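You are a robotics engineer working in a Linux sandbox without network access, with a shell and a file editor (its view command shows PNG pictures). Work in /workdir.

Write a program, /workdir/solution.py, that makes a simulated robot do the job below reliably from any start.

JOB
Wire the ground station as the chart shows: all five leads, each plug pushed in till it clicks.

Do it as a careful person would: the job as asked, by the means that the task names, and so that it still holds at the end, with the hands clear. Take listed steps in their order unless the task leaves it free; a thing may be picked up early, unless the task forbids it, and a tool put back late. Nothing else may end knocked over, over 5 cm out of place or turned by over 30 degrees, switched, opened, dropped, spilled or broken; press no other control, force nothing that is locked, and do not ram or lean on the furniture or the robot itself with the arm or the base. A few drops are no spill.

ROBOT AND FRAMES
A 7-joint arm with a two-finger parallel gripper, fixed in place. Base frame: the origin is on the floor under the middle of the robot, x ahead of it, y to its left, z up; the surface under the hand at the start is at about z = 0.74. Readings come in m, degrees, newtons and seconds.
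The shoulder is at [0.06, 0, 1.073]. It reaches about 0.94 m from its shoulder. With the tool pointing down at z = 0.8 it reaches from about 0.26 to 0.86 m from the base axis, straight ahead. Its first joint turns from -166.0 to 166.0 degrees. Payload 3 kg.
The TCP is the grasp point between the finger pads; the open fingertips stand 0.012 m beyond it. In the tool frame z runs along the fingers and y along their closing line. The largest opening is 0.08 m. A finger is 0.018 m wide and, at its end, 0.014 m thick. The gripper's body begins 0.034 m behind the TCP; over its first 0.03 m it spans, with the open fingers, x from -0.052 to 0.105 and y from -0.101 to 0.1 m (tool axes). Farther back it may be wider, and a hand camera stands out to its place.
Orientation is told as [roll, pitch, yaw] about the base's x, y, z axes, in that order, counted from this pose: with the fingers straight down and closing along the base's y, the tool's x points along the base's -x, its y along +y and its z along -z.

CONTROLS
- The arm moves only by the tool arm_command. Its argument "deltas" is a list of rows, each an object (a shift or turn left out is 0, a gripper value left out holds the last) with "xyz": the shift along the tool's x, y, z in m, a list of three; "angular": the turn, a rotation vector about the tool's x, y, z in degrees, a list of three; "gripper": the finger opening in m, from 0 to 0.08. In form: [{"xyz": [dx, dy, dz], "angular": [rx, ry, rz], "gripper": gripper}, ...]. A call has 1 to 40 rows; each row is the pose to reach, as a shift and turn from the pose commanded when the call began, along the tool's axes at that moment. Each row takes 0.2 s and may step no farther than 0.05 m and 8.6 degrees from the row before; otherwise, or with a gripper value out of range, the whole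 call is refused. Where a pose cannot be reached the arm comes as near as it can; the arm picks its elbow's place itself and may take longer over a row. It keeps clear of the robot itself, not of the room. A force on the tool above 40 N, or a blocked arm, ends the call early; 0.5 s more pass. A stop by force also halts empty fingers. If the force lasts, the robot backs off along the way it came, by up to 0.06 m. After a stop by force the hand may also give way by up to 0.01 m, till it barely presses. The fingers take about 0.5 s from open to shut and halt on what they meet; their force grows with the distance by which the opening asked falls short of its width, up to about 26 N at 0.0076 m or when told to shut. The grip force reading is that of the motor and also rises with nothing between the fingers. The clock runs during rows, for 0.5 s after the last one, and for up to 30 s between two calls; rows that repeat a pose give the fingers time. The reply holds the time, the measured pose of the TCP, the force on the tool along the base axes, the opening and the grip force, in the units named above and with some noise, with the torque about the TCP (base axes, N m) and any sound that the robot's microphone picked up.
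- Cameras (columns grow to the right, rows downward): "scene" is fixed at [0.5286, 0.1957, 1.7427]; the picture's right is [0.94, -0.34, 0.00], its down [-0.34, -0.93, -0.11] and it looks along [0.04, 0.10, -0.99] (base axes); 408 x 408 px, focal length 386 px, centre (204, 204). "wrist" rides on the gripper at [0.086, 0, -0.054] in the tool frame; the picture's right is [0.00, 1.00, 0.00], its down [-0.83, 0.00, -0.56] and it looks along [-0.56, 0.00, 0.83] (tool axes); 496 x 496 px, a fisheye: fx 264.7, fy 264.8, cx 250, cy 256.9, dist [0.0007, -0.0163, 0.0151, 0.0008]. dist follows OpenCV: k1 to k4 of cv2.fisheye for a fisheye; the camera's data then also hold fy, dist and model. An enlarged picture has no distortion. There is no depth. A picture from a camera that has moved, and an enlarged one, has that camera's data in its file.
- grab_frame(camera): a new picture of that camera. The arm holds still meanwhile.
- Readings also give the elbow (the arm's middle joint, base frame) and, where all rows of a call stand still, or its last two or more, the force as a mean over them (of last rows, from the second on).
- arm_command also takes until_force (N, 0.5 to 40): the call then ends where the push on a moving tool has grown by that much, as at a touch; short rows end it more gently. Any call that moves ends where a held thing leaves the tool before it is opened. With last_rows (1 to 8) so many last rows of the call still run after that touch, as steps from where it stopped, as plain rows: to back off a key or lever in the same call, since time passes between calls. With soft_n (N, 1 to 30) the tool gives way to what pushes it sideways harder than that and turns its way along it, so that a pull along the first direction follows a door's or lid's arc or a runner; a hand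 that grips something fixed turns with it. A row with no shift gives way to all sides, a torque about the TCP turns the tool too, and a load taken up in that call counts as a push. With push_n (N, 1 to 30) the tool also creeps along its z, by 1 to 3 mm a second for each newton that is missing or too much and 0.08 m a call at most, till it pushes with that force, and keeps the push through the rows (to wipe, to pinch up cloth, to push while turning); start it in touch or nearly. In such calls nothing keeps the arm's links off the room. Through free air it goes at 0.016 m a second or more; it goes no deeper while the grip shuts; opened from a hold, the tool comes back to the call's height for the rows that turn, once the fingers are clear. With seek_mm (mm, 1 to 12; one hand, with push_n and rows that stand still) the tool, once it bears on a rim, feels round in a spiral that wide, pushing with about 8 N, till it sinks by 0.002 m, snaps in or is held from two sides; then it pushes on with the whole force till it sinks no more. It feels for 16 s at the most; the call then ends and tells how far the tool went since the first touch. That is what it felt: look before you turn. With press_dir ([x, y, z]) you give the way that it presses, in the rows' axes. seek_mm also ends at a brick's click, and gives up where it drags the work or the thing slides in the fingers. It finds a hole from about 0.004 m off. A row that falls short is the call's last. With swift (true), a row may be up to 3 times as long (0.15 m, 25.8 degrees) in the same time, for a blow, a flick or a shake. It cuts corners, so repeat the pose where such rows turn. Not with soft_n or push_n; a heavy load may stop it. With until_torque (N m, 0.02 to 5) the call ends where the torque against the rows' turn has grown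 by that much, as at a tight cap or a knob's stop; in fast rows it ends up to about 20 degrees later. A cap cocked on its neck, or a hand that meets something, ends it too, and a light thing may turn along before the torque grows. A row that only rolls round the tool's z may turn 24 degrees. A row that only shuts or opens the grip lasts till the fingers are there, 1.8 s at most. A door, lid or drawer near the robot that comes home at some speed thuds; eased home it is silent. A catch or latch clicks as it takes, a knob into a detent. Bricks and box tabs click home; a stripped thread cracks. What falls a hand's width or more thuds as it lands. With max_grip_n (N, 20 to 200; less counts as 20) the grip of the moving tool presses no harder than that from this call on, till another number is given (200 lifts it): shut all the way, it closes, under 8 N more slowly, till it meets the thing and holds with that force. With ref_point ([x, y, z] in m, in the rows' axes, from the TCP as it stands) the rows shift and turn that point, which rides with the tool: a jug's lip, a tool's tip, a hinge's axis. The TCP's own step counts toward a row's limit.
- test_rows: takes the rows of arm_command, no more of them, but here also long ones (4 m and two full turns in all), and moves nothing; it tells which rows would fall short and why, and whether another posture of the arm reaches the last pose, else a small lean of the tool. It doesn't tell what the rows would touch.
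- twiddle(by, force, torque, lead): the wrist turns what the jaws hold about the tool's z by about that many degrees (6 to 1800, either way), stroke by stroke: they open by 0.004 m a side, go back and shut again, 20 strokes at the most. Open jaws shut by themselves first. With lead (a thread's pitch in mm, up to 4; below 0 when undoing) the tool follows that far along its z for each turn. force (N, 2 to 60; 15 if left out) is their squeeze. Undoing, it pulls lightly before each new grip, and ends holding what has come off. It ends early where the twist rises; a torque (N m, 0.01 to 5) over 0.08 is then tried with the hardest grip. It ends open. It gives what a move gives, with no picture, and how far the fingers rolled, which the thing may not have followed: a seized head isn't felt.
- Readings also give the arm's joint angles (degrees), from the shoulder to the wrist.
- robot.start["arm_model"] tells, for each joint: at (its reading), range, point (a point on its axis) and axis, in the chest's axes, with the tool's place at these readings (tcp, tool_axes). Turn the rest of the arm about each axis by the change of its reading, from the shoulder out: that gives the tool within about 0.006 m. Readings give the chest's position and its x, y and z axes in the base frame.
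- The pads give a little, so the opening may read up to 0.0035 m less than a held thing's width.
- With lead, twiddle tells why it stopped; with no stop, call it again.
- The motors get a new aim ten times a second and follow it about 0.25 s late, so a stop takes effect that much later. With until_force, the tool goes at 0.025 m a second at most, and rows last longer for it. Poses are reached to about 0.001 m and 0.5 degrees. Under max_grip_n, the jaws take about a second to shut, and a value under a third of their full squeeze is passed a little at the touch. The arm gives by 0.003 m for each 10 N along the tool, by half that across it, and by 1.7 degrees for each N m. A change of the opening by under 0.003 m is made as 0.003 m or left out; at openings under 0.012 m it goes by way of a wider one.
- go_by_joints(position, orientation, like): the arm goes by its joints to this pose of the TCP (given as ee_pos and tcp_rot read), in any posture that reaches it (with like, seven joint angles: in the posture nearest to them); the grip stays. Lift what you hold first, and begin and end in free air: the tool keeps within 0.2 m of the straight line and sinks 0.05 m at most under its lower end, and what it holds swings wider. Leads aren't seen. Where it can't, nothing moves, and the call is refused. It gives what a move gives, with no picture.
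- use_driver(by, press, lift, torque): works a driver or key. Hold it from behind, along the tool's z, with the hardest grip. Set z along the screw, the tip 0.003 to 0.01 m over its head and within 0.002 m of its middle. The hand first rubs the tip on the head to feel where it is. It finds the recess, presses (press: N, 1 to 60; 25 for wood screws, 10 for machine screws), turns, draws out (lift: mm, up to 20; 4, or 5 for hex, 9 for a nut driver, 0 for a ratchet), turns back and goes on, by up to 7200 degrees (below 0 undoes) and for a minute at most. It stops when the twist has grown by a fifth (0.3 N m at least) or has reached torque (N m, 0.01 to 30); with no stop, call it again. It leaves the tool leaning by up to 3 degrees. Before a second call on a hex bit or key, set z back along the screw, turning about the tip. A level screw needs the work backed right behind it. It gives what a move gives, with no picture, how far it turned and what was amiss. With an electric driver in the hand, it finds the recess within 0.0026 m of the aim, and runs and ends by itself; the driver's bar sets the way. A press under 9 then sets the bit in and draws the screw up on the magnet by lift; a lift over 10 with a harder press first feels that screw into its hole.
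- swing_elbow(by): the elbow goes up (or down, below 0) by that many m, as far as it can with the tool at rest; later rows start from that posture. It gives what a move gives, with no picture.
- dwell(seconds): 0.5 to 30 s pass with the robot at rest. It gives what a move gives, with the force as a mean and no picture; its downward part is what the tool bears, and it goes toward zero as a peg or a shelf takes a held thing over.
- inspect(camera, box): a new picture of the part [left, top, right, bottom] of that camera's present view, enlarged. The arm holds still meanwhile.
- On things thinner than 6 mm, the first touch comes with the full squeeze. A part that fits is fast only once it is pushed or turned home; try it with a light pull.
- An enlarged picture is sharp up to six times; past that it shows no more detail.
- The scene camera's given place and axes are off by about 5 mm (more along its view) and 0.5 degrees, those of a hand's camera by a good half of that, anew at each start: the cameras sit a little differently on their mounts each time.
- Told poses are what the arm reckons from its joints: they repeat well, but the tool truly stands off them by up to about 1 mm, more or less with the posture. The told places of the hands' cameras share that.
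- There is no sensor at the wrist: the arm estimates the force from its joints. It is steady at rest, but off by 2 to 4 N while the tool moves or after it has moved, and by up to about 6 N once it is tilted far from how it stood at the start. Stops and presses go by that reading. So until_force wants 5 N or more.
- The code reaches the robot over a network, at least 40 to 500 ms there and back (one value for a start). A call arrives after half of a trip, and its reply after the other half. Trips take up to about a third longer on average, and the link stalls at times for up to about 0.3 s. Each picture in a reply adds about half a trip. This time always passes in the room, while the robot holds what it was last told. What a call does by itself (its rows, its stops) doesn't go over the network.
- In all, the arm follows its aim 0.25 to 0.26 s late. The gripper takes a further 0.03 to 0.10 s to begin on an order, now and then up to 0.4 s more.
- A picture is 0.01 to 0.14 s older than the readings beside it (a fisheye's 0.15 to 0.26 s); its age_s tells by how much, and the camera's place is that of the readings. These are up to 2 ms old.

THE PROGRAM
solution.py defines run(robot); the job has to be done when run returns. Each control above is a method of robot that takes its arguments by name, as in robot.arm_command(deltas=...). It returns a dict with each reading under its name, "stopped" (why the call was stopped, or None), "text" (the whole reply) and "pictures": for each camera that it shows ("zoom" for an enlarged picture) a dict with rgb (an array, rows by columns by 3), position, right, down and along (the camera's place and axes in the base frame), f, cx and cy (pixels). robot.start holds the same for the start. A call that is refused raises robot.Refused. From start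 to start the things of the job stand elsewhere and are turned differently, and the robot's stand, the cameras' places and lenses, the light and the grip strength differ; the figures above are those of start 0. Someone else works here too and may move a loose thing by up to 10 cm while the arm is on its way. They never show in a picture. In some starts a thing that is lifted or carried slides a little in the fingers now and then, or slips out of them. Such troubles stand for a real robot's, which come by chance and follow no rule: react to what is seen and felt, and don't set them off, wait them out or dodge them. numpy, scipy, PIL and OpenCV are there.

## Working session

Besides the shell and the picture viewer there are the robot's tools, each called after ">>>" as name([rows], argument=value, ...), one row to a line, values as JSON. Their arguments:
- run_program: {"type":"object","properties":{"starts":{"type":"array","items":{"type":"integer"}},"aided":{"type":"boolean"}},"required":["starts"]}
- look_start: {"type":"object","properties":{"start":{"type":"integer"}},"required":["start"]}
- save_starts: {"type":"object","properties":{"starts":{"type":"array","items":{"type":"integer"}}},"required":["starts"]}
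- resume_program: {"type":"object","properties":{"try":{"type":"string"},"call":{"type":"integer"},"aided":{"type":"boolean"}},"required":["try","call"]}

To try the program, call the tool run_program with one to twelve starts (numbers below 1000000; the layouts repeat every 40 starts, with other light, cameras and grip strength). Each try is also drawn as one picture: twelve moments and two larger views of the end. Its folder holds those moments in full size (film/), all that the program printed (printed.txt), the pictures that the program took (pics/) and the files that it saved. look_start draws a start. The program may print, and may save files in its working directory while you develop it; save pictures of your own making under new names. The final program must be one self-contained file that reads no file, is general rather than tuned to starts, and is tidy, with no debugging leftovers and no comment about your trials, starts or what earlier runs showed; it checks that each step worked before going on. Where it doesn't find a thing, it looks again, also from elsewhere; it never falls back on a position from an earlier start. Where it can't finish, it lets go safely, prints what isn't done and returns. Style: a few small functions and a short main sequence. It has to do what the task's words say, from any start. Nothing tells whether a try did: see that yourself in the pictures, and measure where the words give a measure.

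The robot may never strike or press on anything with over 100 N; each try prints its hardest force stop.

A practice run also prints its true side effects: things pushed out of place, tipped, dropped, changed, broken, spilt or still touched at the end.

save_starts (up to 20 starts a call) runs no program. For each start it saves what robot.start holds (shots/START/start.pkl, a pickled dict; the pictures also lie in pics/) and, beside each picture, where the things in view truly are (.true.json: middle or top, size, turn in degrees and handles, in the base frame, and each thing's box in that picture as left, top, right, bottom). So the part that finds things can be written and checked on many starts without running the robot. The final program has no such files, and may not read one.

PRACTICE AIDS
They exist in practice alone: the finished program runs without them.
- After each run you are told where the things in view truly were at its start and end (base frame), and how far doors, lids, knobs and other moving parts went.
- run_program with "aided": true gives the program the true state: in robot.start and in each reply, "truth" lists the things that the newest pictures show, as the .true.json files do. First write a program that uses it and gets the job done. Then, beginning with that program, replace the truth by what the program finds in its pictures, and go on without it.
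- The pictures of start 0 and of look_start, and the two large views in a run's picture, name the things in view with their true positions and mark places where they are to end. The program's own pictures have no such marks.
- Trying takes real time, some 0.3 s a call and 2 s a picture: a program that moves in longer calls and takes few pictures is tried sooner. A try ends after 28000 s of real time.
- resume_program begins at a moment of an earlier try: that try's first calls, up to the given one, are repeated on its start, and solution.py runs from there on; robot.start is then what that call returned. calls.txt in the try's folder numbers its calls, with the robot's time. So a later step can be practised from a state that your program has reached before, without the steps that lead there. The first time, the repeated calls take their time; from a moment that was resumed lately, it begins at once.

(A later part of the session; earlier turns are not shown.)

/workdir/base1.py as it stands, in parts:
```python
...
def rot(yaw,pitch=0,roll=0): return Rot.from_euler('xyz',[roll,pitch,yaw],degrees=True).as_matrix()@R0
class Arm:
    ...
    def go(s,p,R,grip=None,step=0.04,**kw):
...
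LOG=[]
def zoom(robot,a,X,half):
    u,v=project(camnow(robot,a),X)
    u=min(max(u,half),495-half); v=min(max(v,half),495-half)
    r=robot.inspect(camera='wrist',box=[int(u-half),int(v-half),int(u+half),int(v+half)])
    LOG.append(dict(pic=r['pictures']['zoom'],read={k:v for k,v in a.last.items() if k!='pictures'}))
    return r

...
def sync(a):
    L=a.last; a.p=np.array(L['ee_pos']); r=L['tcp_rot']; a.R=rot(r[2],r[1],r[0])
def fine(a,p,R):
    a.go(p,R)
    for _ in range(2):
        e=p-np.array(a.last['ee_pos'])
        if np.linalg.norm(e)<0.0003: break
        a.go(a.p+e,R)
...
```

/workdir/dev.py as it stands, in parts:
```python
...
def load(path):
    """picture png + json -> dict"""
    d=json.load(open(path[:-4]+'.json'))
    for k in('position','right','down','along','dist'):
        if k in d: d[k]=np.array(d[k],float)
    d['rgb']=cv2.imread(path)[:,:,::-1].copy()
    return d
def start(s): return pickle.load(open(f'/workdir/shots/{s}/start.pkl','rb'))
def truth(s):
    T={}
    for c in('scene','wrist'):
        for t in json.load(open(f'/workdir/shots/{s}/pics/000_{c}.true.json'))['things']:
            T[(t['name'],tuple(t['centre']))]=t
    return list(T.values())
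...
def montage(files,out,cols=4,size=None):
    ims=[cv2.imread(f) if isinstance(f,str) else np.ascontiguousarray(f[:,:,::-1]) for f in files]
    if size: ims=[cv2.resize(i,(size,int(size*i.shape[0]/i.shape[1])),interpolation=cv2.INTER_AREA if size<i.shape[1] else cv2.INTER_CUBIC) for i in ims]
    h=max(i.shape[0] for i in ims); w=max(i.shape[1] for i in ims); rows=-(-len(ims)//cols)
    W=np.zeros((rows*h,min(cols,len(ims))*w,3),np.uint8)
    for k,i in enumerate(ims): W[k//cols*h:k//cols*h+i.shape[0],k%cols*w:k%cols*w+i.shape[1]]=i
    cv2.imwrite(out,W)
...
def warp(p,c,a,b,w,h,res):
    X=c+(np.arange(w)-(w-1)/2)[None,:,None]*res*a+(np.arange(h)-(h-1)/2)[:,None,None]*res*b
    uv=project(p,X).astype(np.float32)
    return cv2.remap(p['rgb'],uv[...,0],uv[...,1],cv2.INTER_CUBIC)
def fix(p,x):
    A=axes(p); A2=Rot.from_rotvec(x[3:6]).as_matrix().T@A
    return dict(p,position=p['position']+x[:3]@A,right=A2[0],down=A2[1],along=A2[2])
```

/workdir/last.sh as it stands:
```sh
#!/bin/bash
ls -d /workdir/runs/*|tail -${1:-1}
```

```bash
cd /workdir && cat $(./last.sh)/printed.txt | cut -c1-330 | head -48
```

```text
===== yellow lead plug 0
(1, 0) inhand 0.0 0.0 91 depth 12.7 u -0.1 z -0.6  ['heard: snap'] [-11.2, -12.6, 4.4] 2.2s
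(0, 1) inhand -0.4 0.1 91 depth 12.4 u -0.2 z -0.4 S ['heard: snap'] [-1.1, -0.6, 0.0] 2.6s
(0, -1) inhand 0.1 -0.8 90 depth 13.1 u -0.4 z -1.1  ['heard: snap'] [-11.9, -12.2, 6.3] 2.2s
(-2, 0) inhand 0.2 -0.6 91 depth -0.3 u -3.1 z -0.3 S  [-0.7, -0.8, 1.8] 1.6s
(0, 2) inhand -0.6 -0.7 94 depth -0.2 u 0.2 z 1.5 S  [-0.4, 0.0, 2.3] 1.6s
(0, -2) inhand -2.0 -0.4 98 depth 5.1 u -0.6 z -3.6 S  [0.5, 0.3, 2.1] 1.9s
(3, 0) inhand -1.8 -0.5 96 depth 0.1 u 2.6 z -0.1 S  [0.3, -1.1, 2.1] 1.6s
(0, 3) inhand -3.3 -0.3 101 depth -0.6 u -0.2 z 2.9 S  [-1.2, -1.9, 1.1] 1.5s
(0, -3) inhand -3.0 -0.8 104 depth 3.0 u -0.3 z -5.7 S  [-3.8, -5.2, 3.8] 1.8s
    ['chest position: [-0.0004, -0.0004, 1.0729]', 'chest axes: [[1.0, 0.0, 0.0004], [0.0, 1.0, 0.0003], [-0.0004, -0.0003, 1.0]]']
(3, 0) inhand -3.2 -1.3 104 depth 3.5 u 0.1 z -6.3   [-11.2, -5.5, 11.0] 17.2s
    ['chest position: [-0.0002, -0.0002, 1.0729]', 'chest axes: [[1.0, 0.0, 0.0002], [0.0, 1.0, 0.0001], [-0.0002, -0.0001, 1.0]]']
(0, 3) inhand -3.7 -1.1 103 depth -0.8 u -4.5 z 5.0   [-8.1, -6.5, 0.1] 17.4s
    ['chest axes: [[1.0, 0.0, 0.0], [0.0, 1.0, 0.0], [0.0, 0.0, 1.0]]', 'stopped in row 2: it sank and bears again, or is held from two sides; the commanded pose is now the measured one']
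(0, -3) inhand -4.0 -0.8 104 depth 2.6 u -0.5 z -6.0 S  [-1.5, -4.3, -0.2] 8.6s
[]
===== black lead plug 9
(1, 0) inhand 0.0 0.0 90 depth 8.4 u -0.0 z -0.2 S ['heard: snap'] [-4.3, -2.0, 3.0] 2.1s
(0, 1) inhand -0.1 0.4 90 depth 8.2 u -0.1 z 0.6  ['heard: snap'] [-14.9, -8.8, 4.5] 1.8s
(0, -1) inhand 0.4 0.9 89 depth 0.1 u -0.0 z -0.5 S  [-3.1, -0.3, 3.7] 1.6s
(-2, 0) inhand -1.3 -0.4 95 depth 8.0 u -0.4 z -0.8  ['heard: snap'] [-13.2, -10.1, 4.3] 1.8s
(0, 2) inhand -0.6 0.1 93 depth 9.1 u -0.3 z 0.7  ['heard: snap'] [-13.2, -7.6, 3.4] 1.8s
(0, -2) inhand -1.2 -0.2 90 depth 4.1 u -0.2 z -1.3 S  [-4.3, -2.0, 3.0] 1.8s
(3, 0) inhand -1.9 -0.3 94 depth -0.8 u 3.4 z -0.7 S  [-1.0, -0.3, 0.8] 1.5s
(0, 3) inhand -2.9 0.5 97 depth -0.7 u 0.4 z 2.7 S  [-1.1, -1.5, 2.6] 1.5s
(0, -3) inhand -2.9 0.3 99 depth 1.5 u -0.2 z -4.3 S  [-2.4, -2.6, -0.2] 1.6s
    ['chest axes: [[1.0, 0.0, 0.0], [0.0, 1.0, 0.0], [0.0, 0.0, 1.0]]', 'stopped in row 2: it sank and bears again, or is held from two sides; the commanded pose is now the measured one']
(3, 0) inhand -3.8 0.1 102 depth 1.5 u 0.0 z -4.4 S  [-0.7, -0.8, 2.5] 9.8s
    ['chest axes: [[1.0, 0.0001, 0.0], [-0.0001, 1.0, 0.0001], [0.0, -0.0001, 1.0]]', 'stopped in row 2: it sank and bears again, or is held from two sides; the commanded pose is now the measured one']
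(0, 3) inhand -3.9 0.5 102 depth 1.7 u -0.3 z -3.4 S  [-4.2, -2.7, 1.3] 12.8s
    ['chest axes: [[1.0, 0.0001, 0.0], [-0.0001, 1.0, 0.0001], [0.0, -0.0001, 1.0]]', 'stopped in row 2: it sank and bears again, or is held from two sides; the commanded pose is now the measured one']
(0, -3) inhand -3.6 0.0 101 depth 2.5 u -1.0 z -3.7 S  [-0.1, -2.7, 3.8] 7.5s
[]
===== blue lead plug 8
(1, 0) inhand 0.0 0.0 90 depth -0.9 u 1.5 z -0.9 S  [0.2, -3.3, 2.5] 1.5s
(0, 1) inhand 0.4 -0.7 91 depth 8.2 u -0.0 z -0.5  ['heard: snap'] [-13.3, -8.0, 3.9] 1.8s
(0, -1) inhand 0.6 -0.9 89 depth 7.4 u -0.4 z -0.9 S ['heard: snap'] [5.4, 3.2, -0.2] 1.9s
(-2, 0) inhand 0.1 0.2 89 depth 8.3 u -0.2 z -0.1  ['heard: snap'] [-11.4, -9.7, 5.9] 1.8s
(0, 2) inhand 0.3 -0.1 90 depth 8.3 u 0.1 z 0.6 S ['heard: snap'] [-0.7, -1.7, 2.7] 2.2s
(0, -2) inhand 0.1 -0.7 89 depth -0.1 u 0.7 z -1.4 S  [-2.2, -2.4, 3.3] 1.5s
(3, 0) inhand -0.4 -0.8 91 depth -1.2 u 2.7 z -0.9 S  [-2.1, -1.7, 1.5] 1.6s
(0, 3) inhand 0.1 -1.2 91 depth -0.7 u 0.1 z 2.1 S  [-0.8, -0.4, 2.1] 1.5s
(0, -3) inhand -0.4 -0.2 91 depth -0.5 u 0.3 z -1.5 S  [-2.2, -1.0, 4.3] 1.5s
    ['heard: snap', 'stopped in row 2: it sank and bears again, or is held from two sides; the commanded pose is now the measured one']
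(3, 0) inhand -0.2 0.1 92 depth 8.0 u -0.3 z -1.3 S ['heard: snap'] [-2.0, -1.6, 3.1] 6.1s
    ['heard: snap', 'stopped in row 2: it sank and bears again, or is held from two sides; the commanded pose is now the measured one']
(0, 3) inhand 0.1 0.5 94 depth 6.6 u -0.7 z -1.6 S ['heard: snap'] [3.8, 3.3, 0.6] 6.6s
```

```bash
cd /workdir && cat base1.py > solution.py && cat >> solution.py <<'E'
def run(robot):
    a=Arm(robot); O=o-0.036*z
    for k in (0.05,0.225,0.42):
        a.go(O+k*u-0.02*n+0.22*z,rot(yaw)); a.last=robot.dwell(seconds=0.5)
        zoom(robot,a,O+k*u+0.02*n+0.06*z,110)
    a.go(O+0.56*u-0.2*n+0.2*z,rot(yaw+60)); a.go(O+0.56*u-0.05*n+0.10*z,rot(yaw+80)); a.last=robot.dwell(seconds=0.5)
    zoom(robot,a,O+0.48*u+0.03*n+0.06*z,110)
    a.go(O+0.5*u-0.15*n+0.2*z,rot(yaw),grip=0.03)
    # the hand against the power unit's face, fingertips 10 mm over the table
    for ph,pit in ((0,0),(15,0),(30,0),(-30,0),(50,0),(-60,0),(90,0),(-90,0),(0,-8),(30,-8),(0,-14),(30,-14)):
        R=rot(yaw+ph,pit); k=0.22
        a.go(O+k*u-0.14*n+0.12*z,R); a.go(O+k*u-0.14*n+0.05*z,R); fine(a,O+k*u-(0.075 if ph==0 else 0.14)*n+0.020*z,R)
        if ph==0 or abs(ph)<20: pass
        r=a.go(O+k*u-0.012*n+0.020*z,R,until_force=6,step=0.004)
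        e=(np.array(r['ee_pos'])-O)*1e3
        print(ph,pit,'n %.1f z %.1f'%(e@n,e[2]),bool(r['stopped']),r['wrist_force'],r['wrist_torque'])
        if r['stopped']: sync(a)
        a.go(a.p-0.01*n,R); a.go(a.p+0.1*z,R)
    for pit in (-15,-25,-35):
        R=rot(yaw,pit); P=O+0.60*u-0.10*n
        a.go(P+0.15*z,R); a.go(P+0.06*z,R)
        r=a.go(P+0.008*z,R,until_force=6,step=0.003); e=(np.array(r['ee_pos'])-O)*1e3
        print('table',pit,'z %.1f'%e[2],bool(r['stopped']),r['wrist_torque'])
        if r['stopped']: sync(a)
        a.go(P+0.15*z,R)
    pickle.dump(LOG,open('log.pkl','wb'))
E
```

```text
(no output)
```

>>> run_program(starts=[0])

```text
start 0: the program ran to its end; ended at 178 s after 117 calls; force stops 4, the hardest at 40 N; side effects: none; picture: runs/009_start0/film.png
truly, at the start (base frame, m): yellow lead middle [0.363, 0.388, 0.742]; yellow lead plug middle [0.383, 0.485, 0.745], turned -25.0 degrees; yellow lead plug middle [0.426, 0.465, 0.745], turned -25.0 degrees; red lead middle [0.412, 0.339, 0.742]; red lead plug middle [0.488, 0.431, 0.745], turned -51.0 degrees; red lead plug middle [0.514, 0.392, 0.745], turned -52.0 degrees; white lead middle [0.477, 0.303, 0.742]; white lead plug middle [0.551, 0.374, 0.744], turned -59.0 degrees; white lead plug middle [0.573, 0.331, 0.744], turned -61.0 degrees; blue lead middle [0.577, 0.18, 0.742]; blue lead plug middle [0.63, 0.285, 0.745], turned -38.0 degrees; blue lead plug middle [0.667, 0.255, 0.745], turned -38.0 degrees; black lead middle [0.644, 0.098, 0.742]; black lead plug middle [0.64, 0.195, 0.745], turned -11.0 degrees; black lead plug middle [0.687, 0.186, 0.745], turned -11.0 degrees
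truly, at the end (base frame, m): yellow lead middle [0.363, 0.388, 0.742]; yellow lead plug middle [0.383, 0.485, 0.745], turned -25.0 degrees; yellow lead plug middle [0.426, 0.465, 0.745], turned -25.0 degrees; red lead middle [0.412, 0.339, 0.742]; red lead plug middle [0.488, 0.431, 0.745], turned -51.0 degrees; red lead plug middle [0.514, 0.392, 0.745], turned -52.0 degrees; white lead middle [0.51, 0.313, 0.742]; white lead plug middle [0.564, 0.392, 0.744], turned -50.0 degrees; white lead plug middle [0.591, 0.376, 0.744], turned -41.0 degrees; blue lead middle [0.577, 0.18, 0.742]; blue lead plug middle [0.63, 0.285, 0.745], turned -38.0 degrees; blue lead plug middle [0.667, 0.255, 0.745], turned -38.0 degrees; black lead middle [0.644, 0.098, 0.742]; black lead plug middle [0.64, 0.195, 0.745], turned -11.0 degrees; black lead plug middle [0.687, 0.186, 0.745], turned -11.0 degrees; lithium cell middle [0.99, -0.021, 0.779], turned 135.0 degrees
0 0 n -71.1 z 21.1 True [-2.7, -1.4, 4.6] [0.06, -0.31, -0.11]
15 0 n -62.7 z 20.3 True [-0.6, -0.7, 2.5] [0.05, -0.24, -0.12]
30 0 n -62.9 z 19.3 True [-1.1, -1.3, 1.8] [0.12, -0.26, -0.17]
-30 0 n -62.5 z 20.3 True [-1.9, -1.9, 3.1] [0.27, -0.33, -0.08]
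50 0 n -86.1 z 20.4 True [-1.1, -0.1, 1.2] [0.0, -0.22, -0.1]
-60 0 n -93.1 z 19.8 True [0.5, 0.1, 1.8] [-0.01, -0.13, -0.11]
90 0 n -101.1 z 19.7 True [0.0, -1.2, 2.0] [0.05, -0.13, -0.05]
-90 0 n -101.5 z 20.4 True [-0.3, -0.9, 3.4] [0.19, -0.18, -0.11]
0 -8 n -54.6 z 20.8 True [-0.3, -1.4, 2.7] [0.19, -0.07, -0.13]
30 -8 n -63.2 z 20.2 True [-0.6, -1.9, 2.3] [0.2, -0.12, -0.04]
0 -14 n -48.9 z 21.4 True [-1.0, -0.1, -0.2] [-0.04, -0.23, -0.1]
30 -14 n -53.8 z 20.2 True [-0.4, 0.4, 2.4] [-0.13, -0.03, -0.22]
table -15 z 14.3 True [-0.07, 0.02, -0.08]
table -25 z 14.9 True [0.07, -0.21, -0.08]
table -35 z 15.3 True [0.0, 0.07, 0.02]
```

```bash
cd /workdir && cat > tmp/t3.py <<'E'
import sys; sys.path.insert(0,'/workdir')
from dev import *
L=pickle.load(open('runs/009_start0/log.pkl','rb'))
x,X=pickle.load(open('tmp/ba.pkl','rb'))
yaw=44.93; n=np.array([np.cos(np.radians(yaw)),np.sin(np.radians(yaw)),0]); u=np.array([n[1],-n[0],0]); z=np.array([0,0,1.])
O=np.array([0.4586,0.5545,0.74])
ims=[warp(fix(l['pic'],x),O+0.225*u+0.03*n+0.06*z,u,-n,1401,301,0.0004) for l in L[:3]]
im=np.hstack([ims[0][:,:480],ims[1][:,480:950],ims[2][:,950:]]).copy()
for k in range(-50,501,10): cv2.line(im,(int(700+(k-225)/0.4),300),(int(700+(k-225)/0.4),290 if k%50 else 270),(0,0,255),1)
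for k in range(-20,91,10): cv2.line(im,(0,int(150-(k-30)/0.4)),(10 if k%50 else 30,int(150-(k-30)/0.4)),(0,0,255),1)
s=warp(fix(L[3]['pic'],x),O+0.476*u+0.05*n+0.075*z,n,-z,401,401,0.0004).copy()
for k in range(-20,131,10): cv2.line(s,(int(200+(k-50)/0.4),400),(int(200+(k-50)/0.4),390 if k%50 else 370),(0,0,255),1)
for k in range(0,151,10): cv2.line(s,(0,int(200-(k-75)/0.4)),(10 if k%50 else 30,int(200-(k-75)/0.4)),(0,0,255),1)
montage([im,s],'tmp/m.png',1)
E
python3 tmp/t3.py
cat base1.py > solution.py && cat >> solution.py <<'E'
def run(robot):
    a=Arm(robot); O=o-0.036*z
    a.go(O+0.27*u-0.15*n+0.2*z,rot(yaw),grip=0.0)
    for ph,pit,n0 in ((0,0,60),(12,0,60),(-12,0,60),(0,-12,50),(0,-20,45),(30,-20,70),(-30,-20,70),(50,-25,95)):
        R=rot(yaw+ph,pit); k=0.275
        a.go(O+k*u-n0/1e3*n+0.09*z,R); fine(a,O+k*u-n0/1e3*n+0.0175*z,R)
        r=a.go(O+k*u-0.012*n+0.0175*z,R,until_force=8,step=0.0015)
        e=(np.array(r['ee_pos'])-O)*1e3
        print(ph,pit,'n %.1f z %.1f'%(e@n,e[2]),r['stopped'],r['wrist_force'],r['wrist_torque'])
        if r['stopped']: sync(a)
        a.go(a.p-0.006*n,R); a.go(a.p+0.08*z,R)
E
```

```text
(no output)
```

View /workdir/tmp/m.png

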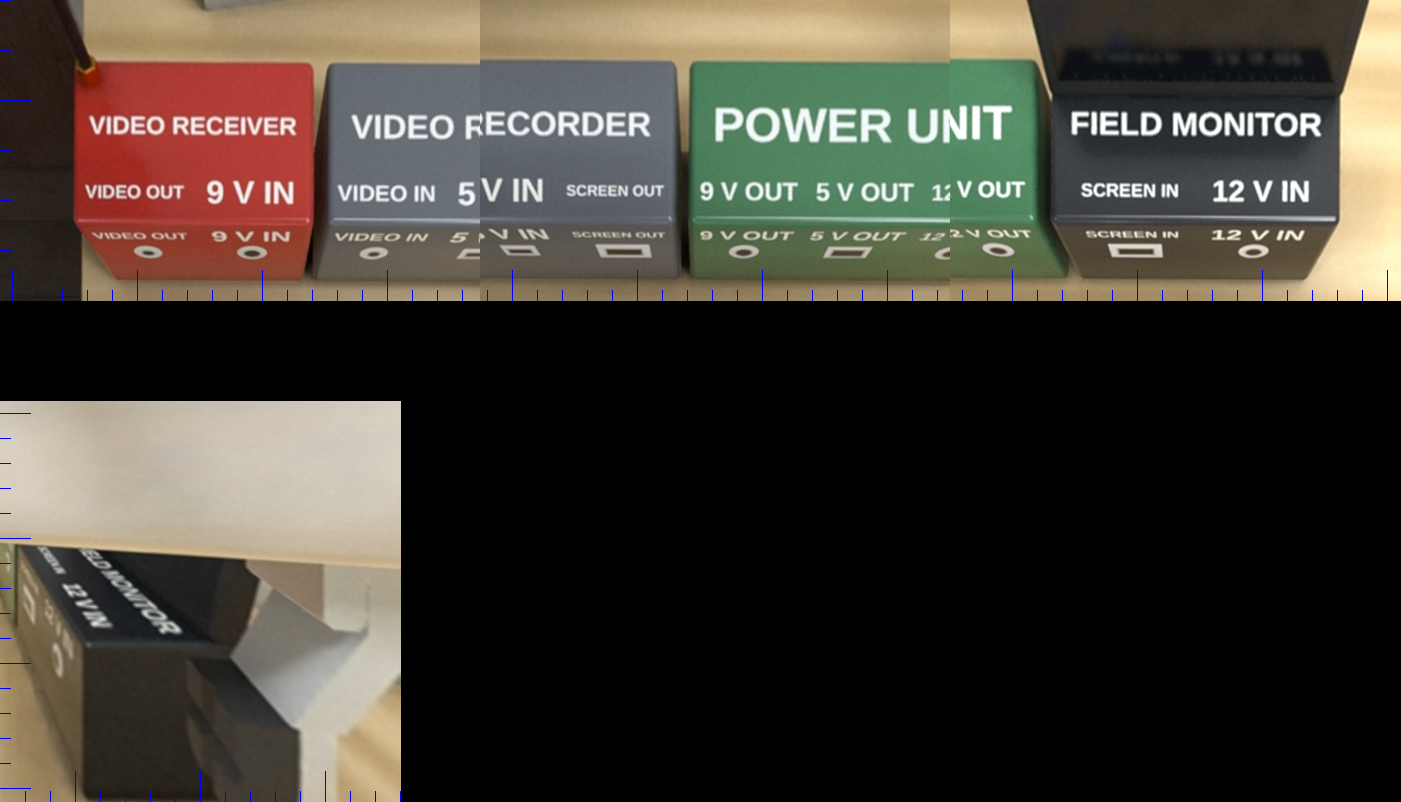

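>>> run_program(starts=[0])

```text
start 0: the program crashed; ended at 81 s after 55 calls; force stops 0; side effects: none; picture: runs/010_start0/film.png
truly, at the start (base frame, m): yellow lead middle [0.363, 0.388, 0.742]; yellow lead plug middle [0.383, 0.485, 0.745], turned -25.0 degrees; yellow lead plug middle [0.426, 0.465, 0.745], turned -25.0 degrees; red lead middle [0.412, 0.339, 0.742]; red lead plug middle [0.488, 0.431, 0.745], turned -51.0 degrees; red lead plug middle [0.514, 0.392, 0.745], turned -52.0 degrees; white lead middle [0.477, 0.303, 0.742]; white lead plug middle [0.551, 0.374, 0.744], turned -59.0 degrees; white lead plug middle [0.573, 0.331, 0.744], turned -61.0 degrees; blue lead middle [0.577, 0.18, 0.742]; blue lead plug middle [0.63, 0.285, 0.745], turned -38.0 degrees; blue lead plug middle [0.667, 0.255, 0.745], turned -38.0 degrees; black lead middle [0.644, 0.098, 0.742]; black lead plug middle [0.64, 0.195, 0.745], turned -11.0 degrees; black lead plug middle [0.687, 0.186, 0.745], turned -11.0 degrees
truly, at the end (base frame, m): yellow lead middle [0.363, 0.388, 0.742]; yellow lead plug middle [0.383, 0.485, 0.745], turned -25.0 degrees; yellow lead plug middle [0.426, 0.465, 0.745], turned -25.0 degrees; red lead middle [0.412, 0.339, 0.742]; red lead plug middle [0.488, 0.431, 0.745], turned -51.0 degrees; red lead plug middle [0.514, 0.392, 0.745], turned -52.0 degrees; white lead middle [0.477, 0.303, 0.742]; white lead plug middle [0.551, 0.374, 0.744], turned -59.0 degrees; white lead plug middle [0.573, 0.331, 0.744], turned -61.0 degrees; blue lead middle [0.577, 0.18, 0.742]; blue lead plug middle [0.63, 0.285, 0.745], turned -38.0 degrees; blue lead plug middle [0.667, 0.255, 0.745], turned -38.0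 degrees; black lead middle [0.644, 0.098, 0.742]; black lead plug middle [0.64, 0.195, 0.745], turned -11.0 degrees; black lead plug middle [0.687, 0.186, 0.745], turned -11.0 degrees; wiring chart middle [0.789, 0.58, 0.888], turned -36.0 degrees
0 0 n -19.2 z 17.6 stopped in row 31: the force on the tool changed by as much as was asked; the commanded pose now lies on the row's line, as far along as the tool got [-0.3, -1.1, 2.1] [0.09, -0.14, -0.11]
12 0 n -38.3 z 17.4 stopped in row 18: the force on the tool changed by as much as was asked; the commanded pose now lies on the row's line, as far along as the tool got [-1.9, -0.6, 2.3] [-0.05, -0.21, -0.18]
-12 0 n -55.0 z 17.3 stopped in row 7: the force on the tool changed by as much as was asked; the commanded pose now lies on the row's line, as far along as the tool got [-3.6, -2.3, 5.1] [0.41, -0.54, -0.09]
0 -12 n -12.5 z 16.8 None [-0.4, -1.5, 1.7] [-0.03, -0.19, -0.08]
0 -20 n -13.5 z 17.0 None [-4.9, -3.4, 3.6] [0.01, -0.16, -0.15]
30 -20 n -49.1 z 17.5 stopped in row 17: the force on the tool changed by as much as was asked; the commanded pose now lies on the row's line, as far along as the tool got [0.2, -0.3, 3.0] [-0.02, -0.07, -0.14]
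-30 -20 n -49.5 z 17.7 stopped in row 16: the force on the tool changed by as much as was asked; the commanded pose now lies on the row's line, as far along as the tool got [-2.0, -1.6, 1.9] [0.15, -0.23, -0.02]
Traceback (most recent call last):
  File "solution.py", line 65, in run
    r=a.go(O+k*u-0.012*n+0.0175*z,R,until_force=8,step=0.0015)
  File "solution.py", line 16, in go
    s.last=s.r.arm_command(deltas=rows,**kw); s.p=np.array(p); s.R=R
           ~~~~~~~~~~~~~~~^^^^^^^^^^^^^^^^^^
Refused: the rows must be a list of 1 to 40 entries
```

```bash
cd /workdir && cat base1.py > solution.py && cat >> solution.py <<'E'
def run(robot):
    a=Arm(robot); sc=robot.start['pictures']['scene']
    P=np.array([0.56,0.23,1.05])
    def shot():
        a.last=robot.dwell(seconds=0.5)
        c=(a.p-0.06*a.R[:,2]-sc['position'])@np.array([sc['right'],sc['down'],sc['along']]).T
        uu,vv=sc['cx']+sc['f']*c[0]/c[2],sc['cy']+sc['f']*c[1]/c[2]
        r=robot.inspect(camera='scene',box=[int(uu-75),int(vv-75),int(uu+75),int(vv+75)])
        LOG.append(dict(pic=r['pictures']['zoom'],read={k:v for k,v in a.last.items() if k!='pictures'}))
    a.go(P,rot(20,-45),grip=0.02); a.go(P,rot(20,-90)); shot()
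    R=a.R
    a.go(P,R@Rot.from_euler('z',90,degrees=True).as_matrix()); shot()
    pickle.dump(LOG,open('log.pkl','wb'))
E
```

```text
(no output)
```

>>> run_program(starts=[0])

```text
start 0: the program ran to its end; ended at 10 s after 7 calls; force stops 0; side effects: none; picture: runs/011_start0/film.png
truly, at the start (base frame, m): yellow lead middle [0.363, 0.388, 0.742]; yellow lead plug middle [0.383, 0.485, 0.745], turned -25.0 degrees; yellow lead plug middle [0.426, 0.465, 0.745], turned -25.0 degrees; red lead middle [0.412, 0.339, 0.742]; red lead plug middle [0.488, 0.431, 0.745], turned -51.0 degrees; red lead plug middle [0.514, 0.392, 0.745], turned -52.0 degrees; white lead middle [0.477, 0.303, 0.742]; white lead plug middle [0.551, 0.374, 0.744], turned -59.0 degrees; white lead plug middle [0.573, 0.331, 0.744], turned -61.0 degrees; blue lead middle [0.577, 0.18, 0.742]; blue lead plug middle [0.63, 0.285, 0.745], turned -38.0 degrees; blue lead plug middle [0.667, 0.255, 0.745], turned -38.0 degrees; black lead middle [0.644, 0.098, 0.742]; black lead plug middle [0.64, 0.195, 0.745], turned -11.0 degrees; black lead plug middle [0.687, 0.186, 0.745], turned -11.0 degrees
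truly, at the end (base frame, m): yellow lead middle [0.363, 0.388, 0.742]; yellow lead plug middle [0.383, 0.485, 0.745], turned -25.0 degrees; yellow lead plug middle [0.426, 0.465, 0.745], turned -25.0 degrees; red lead middle [0.412, 0.339, 0.742]; red lead plug middle [0.488, 0.431, 0.745], turned -51.0 degrees; red lead plug middle [0.514, 0.392, 0.745], turned -52.0 degrees; white lead middle [0.477, 0.303, 0.742]; white lead plug middle [0.551, 0.374, 0.744], turned -59.0 degrees; white lead plug middle [0.573, 0.331, 0.744], turned -61.0 degrees; blue lead middle [0.577, 0.18, 0.742]; blue lead plug middle [0.63, 0.285, 0.745], turned -38.0 degrees; blue lead plug middle [0.667, 0.255, 0.745], turned -38.0 degrees; black lead middle [0.644, 0.098, 0.742]; black lead plug middle [0.64, 0.195, 0.745], turned -11.0 degrees; black lead plug middle [0.687, 0.186, 0.745], turned -11.0 degrees
```

```bash
cd /workdir && cat > tmp/t4.py <<E
import sys; sys.path.insert(0,'/workdir')
from dev import *
L=pickle.load(open('$(./last.sh)/log.pkl','rb'))
ims=[]
for l,ax in zip(L,(1,0)):
    r=l['read']; R=Rot.from_euler('xyz',r['tcp_rot'],degrees=True).as_matrix()@np.diag([-1.,1,-1]); p=np.array(r['ee_pos'])
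    im=warp(l['pic'],p-0.05*R[:,2],R[:,ax],R[:,2],651,451,0.0004).copy()
    for k in range(-120,121,10): cv2.line(im,(int(325+k/0.4),450),(int(325+k/0.4),440 if k%50 else 420),(0,0,255),1)
    for k in range(-130,31,10): cv2.line(im,(0,int(225+(k+50)/0.4)),(10 if k%50 else 650,int(225+(k+50)/0.4)),(0,0,255),1)
    ims.append(im)
montage(ims,'tmp/m.png',2)
E
python3 tmp/t4.py
```

```text
(no output)
```

View /workdir/tmp/m.png

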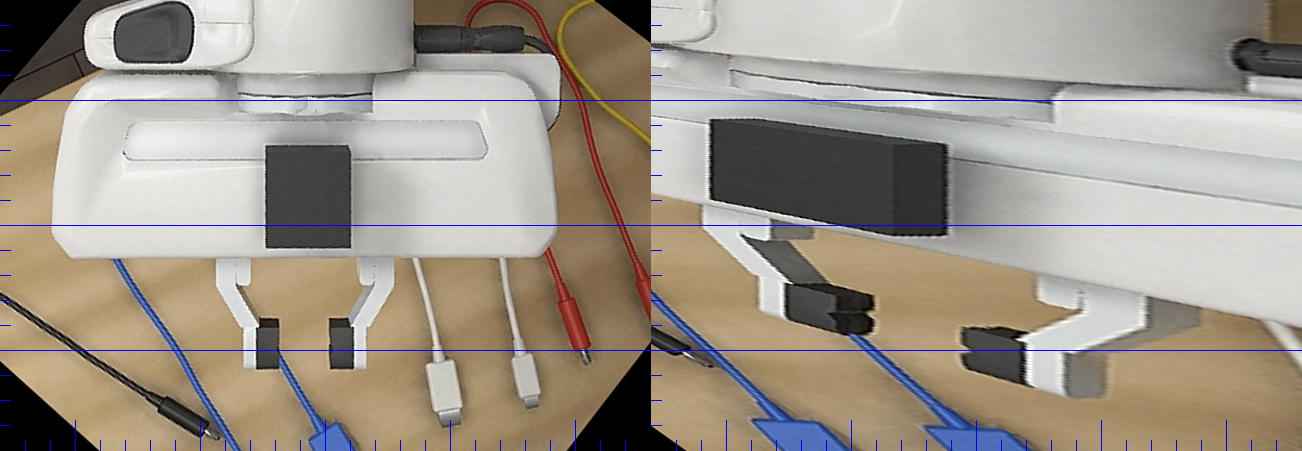

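```bash
cd /workdir && cat base1.py > solution.py && cat >> solution.py <<'E'
def run(robot):
    a=Arm(robot); sc=robot.start['pictures']['scene']
    def shot():
        a.last=robot.dwell(seconds=0.5)
        c=(a.p-0.06*a.R[:,2]-sc['position'])@np.array([sc['right'],sc['down'],sc['along']]).T
        uu,vv=sc['cx']+sc['f']*c[0]/c[2],sc['cy']+sc['f']*c[1]/c[2]
        r=robot.inspect(camera='scene',box=[int(uu-85),int(vv-85),int(uu+85),int(vv+85)])
        LOG.append(dict(pic=r['pictures']['zoom'],read={k:v for k,v in a.last.items() if k!='pictures'}))
    P=np.array([0.5,0.25,0.98]); d=sc['position']-P; print(sc['position'])
    y=np.degrees(np.arctan2(d[1],d[0]))-90
    a.go(P,rot(y,0,0),grip=0.02); shot()
    a.go(P,rot(y-90,0,0),grip=0.02); a.go(P,rot(y-180,0,0)); shot()
    pickle.dump(LOG,open('log.pkl','wb'))
E
```

```text
(no output)
```

>>> run_program(starts=[5])

```text
start 5: the program ran to its end; ended at 15 s after 7 calls; force stops 0; side effects: none; picture: runs/012_start5/film.png
truly, at the start (base frame, m): yellow lead middle [0.319, 0.477, 0.742]; yellow lead plug middle [0.393, 0.544, 0.745], turned -62.0 degrees; yellow lead plug middle [0.416, 0.502, 0.745], turned -62.0 degrees; red lead middle [0.377, 0.453, 0.744]; red lead plug middle [0.486, 0.503, 0.745], turned -82.0 degrees; red lead plug middle [0.493, 0.455, 0.745], turned -82.0 degrees; white lead middle [0.505, 0.344, 0.742]; white lead plug middle [0.558, 0.431, 0.744], turned -45.0 degrees; white lead plug middle [0.592, 0.396, 0.744], turned -45.0 degrees; blue lead middle [0.512, 0.201, 0.742]; blue lead plug middle [0.558, 0.308, 0.745], turned -35.0 degrees; blue lead plug middle [0.598, 0.281, 0.745], turned -35.0 degrees; black lead middle [0.702, 0.168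, 0.742]; black lead plug middle [0.729, 0.262, 0.745], turned -30.0 degrees; black lead plug middle [0.771, 0.238, 0.745], turned -30.0 degrees
truly, at the end (base frame, m): yellow lead middle [0.319, 0.477, 0.742]; yellow lead plug middle [0.393, 0.544, 0.745], turned -62.0 degrees; yellow lead plug middle [0.416, 0.502, 0.745], turned -62.0 degrees; red lead middle [0.377, 0.453, 0.744]; red lead plug middle [0.486, 0.503, 0.745], turned -82.0 degrees; red lead plug middle [0.493, 0.455, 0.745], turned -82.0 degrees; white lead middle [0.505, 0.344, 0.742]; white lead plug middle [0.558, 0.431, 0.744], turned -45.0 degrees; white lead plug middle [0.592, 0.396, 0.744], turned -45.0 degrees; blue lead middle [0.512, 0.201, 0.742]; blue lead plug middle [0.558, 0.308, 0.745], turned -35.0 degrees; blue lead plug middle [0.598, 0.281, 0.745], turned -35.0 degrees; black lead middle [0.702, 0.168, 0.742]; black lead plug middle [0.729, 0.262, 0.745], turned -30.0 degrees; black lead plug middle [0.771, 0.238, 0.745], turned -30.0 degrees
[-0.2086  0.7502  1.0737]
```

```bash
cd /workdir && sed -i "s#/workdir/runs/011_start0#$(./last.sh)#; s/zip(L,(1,0))/zip(L,(0,0))/" tmp/t4.py && python3 tmp/t4.py
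```

```text
(no output)
```

View /workdir/tmp/m.png

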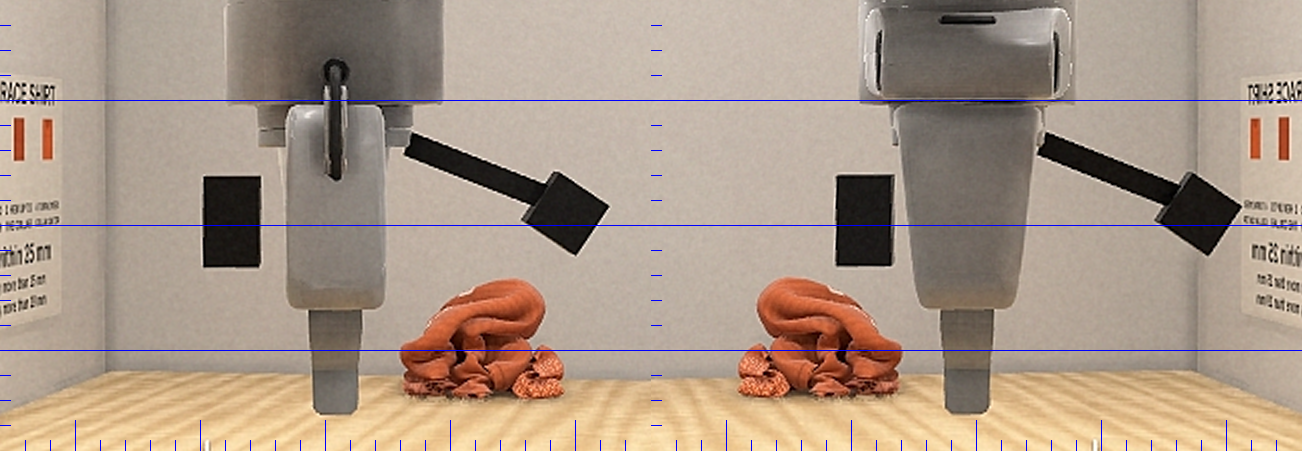

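```bash
mkdir -p /workdir/src && cd /workdir && cat > src/a_head.py <<'E'
"""Wires the ground station: five leads, each plug pushed into its socket till it clicks.

Lengths are in metres and angles in degrees. Past the survey, everything is planned in the
station's frame: the origin lies on the table under the first socket, x runs along the row of
boxes, y into their front and z up. A heading of 0 points straight at that front.
"""
from collections import namedtuple

import cv2
import numpy as np
from scipy import ndimage
from scipy.optimize import least_squares
from scipy.spatial.transform import Rotation

MM = 0.001
X, Y, Z = np.eye(3)
TABLE = 0.74

# Kinds of plug: its body, its metal nose, and the white bezel of the socket that takes it.
Kind = namedtuple('Kind', 'round width height body nose nose_width nose_height bezel')
JACK = Kind(True, 10 * MM, 10 * MM, 27 * MM, 13 * MM, 3.5 * MM, 3.5 * MM, (12.2 * MM, 12.2 * MM))
BARREL = Kind(True, 11 * MM, 11 * MM, 28 * MM, 9 * MM, 5.5 * MM, 5.5 * MM, (13.2 * MM, 13.2 * MM))
USB_C = Kind(False, 13 * MM, 8 * MM, 23 * MM, 6.5 * MM, 8.3 * MM, 2.5 * MM, (15.3 * MM, 10.2 * MM))
USB_A = Kind(False, 17 * MM, 9 * MM, 27 * MM, 8.5 * MM, 12 * MM, 4.5 * MM, (19.2 * MM, 11.2 * MM))
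HDMI = Kind(False, 21 * MM, 11 * MM, 29 * MM, 8.5 * MM, 14 * MM, 4.5 * MM, (23.4 * MM, 13.3 * MM))
RELIEF, CABLE = 9 * MM, 4 * MM

# The chart: each socket, its place along the row, and the lead and plug that it gets.
Socket = namedtuple('Socket', 'name x colour kind')
SOCKETS = [Socket('receiver VIDEO OUT', 0.000, 'yellow', JACK),
           Socket('receiver 9 V IN', 0.046, 'red', BARREL),
           Socket('recorder VIDEO IN', 0.100, 'yellow', JACK),
           Socket('recorder 5 V IN', 0.146, 'white', USB_C),
           Socket('recorder SCREEN OUT', 0.192, 'blue', HDMI),
           Socket('power unit 9 V OUT', 0.245, 'red', BARREL),
           Socket('power unit 5 V OUT', 0.291, 'white', USB_A),
           Socket('power unit 12 V OUT', 0.337, 'black', BARREL),
           Socket('monitor SCREEN IN', 0.398, 'blue', HDMI),
           Socket('monitor 12 V IN', 0.450, 'black', BARREL)]
SOCKET_Z, BOX_TOP, BOX_DEPTH = 0.036, 0.062, 0.064
BOXES = {'red': (-0.025, 0.071), 'grey': (0.076, 0.216), 'green': (0.221, 0.361),
         'black': (0.366, 0.481)}


# ---------------------------------------------------------------- frames and pictures

def pose(place=(0, 0, 0), turn=np.eye(3)):
    matrix = np.eye(4)
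    matrix[:3, :3], matrix[:3, 3] = turn, place
    return matrix


def euler(order, *angles):
    return Rotation.from_euler(order, np.squeeze(angles), degrees=True).as_matrix()


def apply(matrix, points):
    return np.asarray(points) @ matrix[:3, :3].T + matrix[:3, 3]


def hand(place, heading=0.0, lean=0.0):
    """The tool's pose with the camera behind the fingers, which lean ahead along the heading."""
    return pose(place, euler('yz', -lean, heading + 90) @ np.diag([-1.0, 1.0, -1.0]))


def ramp(value, low, high):
    return np.clip((value - low) / (high - low), 0, 1)


class View:
    """A picture with its camera, whose told pose is corrected by `mount` and put into `frame`."""

    def __init__(self, picture, frame=np.eye(4), mount=np.eye(4)):
        self.picture = picture
        axes = np.array([picture['right'], picture['down'], picture['along']]).T
        self.camera = np.linalg.inv(frame) @ pose(picture['position'], axes) @ mount
        self.eye = self.camera[:3, 3]

    def project(self, points):
        lens = self.picture
        local = (np.asarray(points) - self.eye) @ self.camera[:3, :3]
        if lens.get('model') == 'fisheye':
            radius = np.maximum(np.hypot(local[..., 0], local[..., 1]), 1e-9)
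            angle = np.minimum(np.arctan2(radius, local[..., 2]), 1.5)
            scale = angle * np.polyval([*lens['dist'][::-1], 1], angle ** 2) / radius
        else:
            scale = 1 / np.maximum(local[..., 2], 1e-6)
        focal = np.array([lens['f'], lens.get('fy', lens['f'])])
        return local[..., :2] * scale[..., None] * focal + (lens['cx'], lens['cy'])

    def sample(self, points):
        """The colours seen at a grid of points, black where they lie outside the picture."""
        pixels = np.clip(self.project(points), -1e4, 1e4).astype(np.float32)
        return cv2.remap(self.picture['rgb'].astype(np.float32), pixels, None, cv2.INTER_LINEAR)


def grid(origin, across, columns, down, rows):
    return origin + columns[None, :, None] * across + rows[:, None, None] * down


def span(half, step):
    count = int(round(half / step))
    return np.arange(-count, count + 1) * step

E
cat > src/c_station.py <<'E'

# ---------------------------------------------------------------- finding the station

def box_colours(rgb):
    """How much each pixel looks like the top of each of the four boxes."""
    red, green, blue = np.moveaxis(rgb, -1, 0)
    total = red + green + blue + 30
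    seen = total > 45
    plain = ramp(blue / (np.maximum(red, green) + 5), 0.75, 0.9) * seen
    return {'red': ramp((red - np.maximum(green, blue)) / total, 0.15, 0.3),
            'green': ramp((green - np.maximum(red, blue)) / total, 0.02, 0.07),
            'grey': plain * ramp(total, 620, 520),
            'black': plain * ramp(total, 450, 330)}


def box_stencil(colour, yaw, step):
    """Weights that reward a box's colour on its top and punish it just behind and beside it."""
    offsets = span(0.3, step)
    local = grid(0, X, offsets, Y, offsets) @ euler('z', yaw) + (0.228, 0, 0)
    left, right = BOXES[colour]
    beyond = np.maximum(np.maximum(left - local[..., 0], local[..., 0] - right),
                        local[..., 1] - BOX_DEPTH)
    top = (beyond < 0) & (local[..., 1] > 0)
    rim = (beyond > 0) & (beyond < 0.03) & (local[..., 1] > 0)
    if colour in ('red', 'green'):
        return (top / top.sum() - 0.7 * rim / rim.sum()).astype(np.float32)
    return (0.4 * top / top.sum()).astype(np.float32)


def find_boxes(views, centre, half, step, yaws):
    """The score and frame of the best match of the row of boxes, facing the robot."""
    points = grid(np.array([*centre[:2], TABLE + BOX_TOP]), X, span(half, step), Y, span(half, step))
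    looks = [box_colours(view.sample(points)) for view in views]
    maps = {colour: np.mean([look[colour] for look in looks], 0, np.float32) for colour in BOXES}
    best = (0, None)
    for yaw in yaws:
        turn = euler('z', yaw)
        score = sum(cv2.filter2D(maps[colour], -1, box_stencil(colour, yaw, step),
                                 borderType=cv2.BORDER_CONSTANT) for colour in BOXES)
        score[points @ turn[:, 1] < 0.3] = 0
        if score.max() > best[0]:
            middle = points[np.unravel_index(score.argmax(), score.shape)]
            best = (score.max(), pose(middle - turn @ (0.228, 0, BOX_TOP), turn))
    return best

E
cat > tmp/t5.py <<'E'
import sys,time; sys.path.insert(0,'/workdir')
from dev import start,truth
exec(open('src/a_head.py').read()); exec(open('src/c_station.py').read())
for s in range(40):
    P=start(s)['pictures']; out=[]
    t=time.time()
    for cams in (('scene','wrist'),('scene',),('wrist',)):
        sc,F=find_boxes([View(P[c]) for c in cams],(0.3,0),0.95,0.008,range(-180,180,4))
        if len(cams)==2: F0=F
        d=apply(np.linalg.inv(F0),apply(F,(0.228,0,0)))
        out.append('%.2f %4d %4d %4d'%(sc,np.degrees(np.arctan2(F[1,0],F[0,0]))+90,d[0]*1e3-228,d[1]*1e3))
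    c=np.array([t['centre'] for t in truth(s) if 'plug' in t['name']]); c=apply(np.linalg.inv(F0),c)
    r=[np.hypot(*apply(F0,(x,-0.018,0))[:2]).round(2) for x in (0,0.225,0.45)]
    print(s,' | '.join(out),'plugs',(c.mean(0)*1e3).round(),(c[:,1].max()*1e3).round(),'r',*r)
E
time python3 tmp/t5.py
```

```text
0 2.07   46    0    0 | 2.14   46   11    0 | 2.09   46    0    0 plugs [218. -71.   5.] -50.0 r 0.69 0.7 0.79
1 2.13   46    0    0 | 2.17   46    0    0 | 2.25   46    5   -5 plugs [228. -88.   5.] -43.0 r 0.74 0.69 0.72
2 1.64   46    0    0 | 2.18   46   -5    5 | 1.31   46    5   -5 plugs [215. -80.   5.] -48.0 r 0.75 0.76 0.84
3 1.76   46    0    0 | 1.88   46  -11    0 | 2.05   46    5   -5 plugs [ 203. -114.    5.] -69.0 r 0.74 0.7 0.72
4 1.78   46    0    0 | 1.90   46   -5    5 | 1.88   46    0    0 plugs [216. -94.   5.] -54.0 r 0.73 0.7 0.74
5 1.13   46    0    0 | 1.58   46   -5    5 | 1.16   46   28   27 plugs [263. -66.   5.] -30.0 r 0.73 0.72 0.79
6 1.69   46    0    0 | 1.97   46  -11    0 | 1.82   46    5   -5 plugs [ 217. -115.    5.] -61.0 r 0.75 0.7 0.73
7 2.15   46    0    0 | 2.06   46   -5   -5 | 2.24   46    0    0 plugs [215. -93.   5.] -40.0 r 0.82 0.79 0.83
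8 1.60   46    0    0 | 2.08   46    0    0 | 1.33   46   11  -11 plugs [250. -81.   5.] -48.0 r 0.82 0.79 0.83
9 1.77   46    0    0 | 2.16   46   -5   -5 | 1.63   54    5    5 plugs [207. -80.   5.] -64.0 r 0.66 0.65 0.71
10 1.71   46    0    0 | 2.14   46    5    5 | 1.44   41   -5  -16 plugs [209. -81.   5.] -37.0 r 0.7 0.71 0.78
11 1.61   46    0    0 | 2.04   46    0    0 | 1.37   46    0  -11 plugs [ 229. -110.    5.] -53.0 r 0.71 0.7 0.76
12 1.38   46    0    0 | 2.03   46  -11    0 | 0.87   41    0    0 plugs [221. -85.   5.] -48.0 r 0.69 0.65 0.68
13 2.09   46    0    0 | 2.17   46    5    5 | 2.10   46    0    0 plugs [234. -84.   5.] -58.0 r 0.7 0.7 0.77
14 1.37   -2    0    0 | 2.03   -2    0    0 | 0.89   -2    0   15 plugs [234. -77.   5.] -30.0 r 0.8 0.79 0.85
15 1.88   46    0    0 | 2.06   46    0    0 | 1.81   46    5    5 plugs [253. -88.   5.] -53.0 r 0.7 0.7 0.77
16 1.55   46    0    0 | 2.04   46   -5    5 | 2.10   46    5  -28 plugs [ 232. -102.    5.] -80.0 r 0.77 0.77 0.84
17 1.59   46    0    0 | 2.15   46   -5    5 | 1.15   46    5   -5 plugs [235. -88.   5.] -45.0 r 0.73 0.7 0.74
18 1.40   46    0    0 | 1.52   46    5    5 | 1.46   46    0  -11 plugs [230. -98.   5.] -77.0 r 0.77 0.76 0.81
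19 1.76   46    0    0 | 2.14   46    5    5 | 1.41   46    0    0 plugs [228. -64.   5.] -27.0 r 0.73 0.69 0.71
20 1.48   46    0    0 | 1.62   46  -34  -10 | 1.95   46    5    5 plugs [245. -71.   5.] -48.0 r 0.72 0.69 0.73
21 2.01   46    0    0 | 2.01   46    0    0 | 2.22   46    5   -5 plugs [234. -95.   5.] -38.0 r 0.69 0.71 0.79
22 1.84   46    0    0 | 2.10   46    5    5 | 2.12   46   -5   -5 plugs [243. -68.   5.] -40.0 r 0.71 0.7 0.76
23 1.61   46    0    0 | 2.13   46  -11    0 | 1.28   46    0  -11 plugs [215. -96.   5.] -60.0 r 0.81 0.8 0.85
24 2.05   46    0    0 | 2.22   46    0    0 | 2.13   46   -5   -5 plugs [192. -98.   5.] -54.0 r 0.76 0.78 0.86
25 1.38   46    0    0 | 1.95   46    0    0 | 1.33   46  -11  -22 plugs [233. -79.   5.] -50.0 r 0.82 0.81 0.86
26 1.69   46    0    0 | 1.63   46   -5   -5 | 1.86   46    0    0 plugs [ 221. -103.    5.] -69.0 r 0.76 0.75 0.8
27 2.06   46    0    0 | 2.17   46   11    0 | 2.24   46   -5    5 plugs [230. -72.   5.] -51.0 r 0.74 0.76 0.84
28 1.65   -2    0    0 | 1.96   -2   -8    7 | 1.54    2    0   -7 plugs [228. -97.   5.] -61.0 r 0.82 0.81 0.86
29 1.33   46    0    0 | 1.83   46    0    0 | 1.16   46  -17  -16 plugs [220. -71.   5.] -52.0 r 0.76 0.75 0.81
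30 1.85   46    0    0 | 1.98   46    5   -5 | 1.87   46   -5   -5 plugs [ 249. -106.    5.] -60.0 r 0.73 0.7 0.74
31 2.07   46    0    0 | 2.11   46  -11    0 | 2.21   46    0    0 plugs [218. -99.   5.] -58.0 r 0.73 0.7 0.74
32 1.93   46    0    0 | 2.06   46    5   -5 | 1.88   46    0    0 plugs [231. -66.   5.] -50.0 r 0.65 0.66 0.75
33 1.88   46    0    0 | 1.72   46    0    0 | 2.04   46    0    0 plugs [ 208. -116.    6.] -55.0 r 0.75 0.76 0.84
34 1.86   46    0    0 | 1.74   46    0    0 | 2.20   46    5   -5 plugs [240. -95.   5.] -62.0 r 0.73 0.7 0.74
35 1.73   46    0    0 | 1.79   46    0    0 | 2.06   46    0  -11 plugs [223. -99.   5.] -48.0 r 0.78 0.75 0.79
36 1.75   46    0    0 | 2.00   46    0    0 | 1.61   46   -5   -5 plugs [206. -97.   5.] -50.0 r 0.75 0.7 0.73
37 1.56   46    0    0 | 2.10   46    5    5 | 1.08   46    0    0 plugs [ 213. -102.    5.] -56.0 r 0.76 0.75 0.8
38 1.58   46    0    0 | 2.00   46    0    0 | 1.36   46    5   -5 plugs [235. -70.   5.] -42.0 r 0.68 0.65 0.69
39 1.62   46    0    0 | 2.09   46    5    5 | 1.32   66   11   11 plugs [216. -96.   5.] -37.0 r 0.7 0.7 0.77
real	2m3.015s
user	2m2.694s
sys	0m0.284s
```

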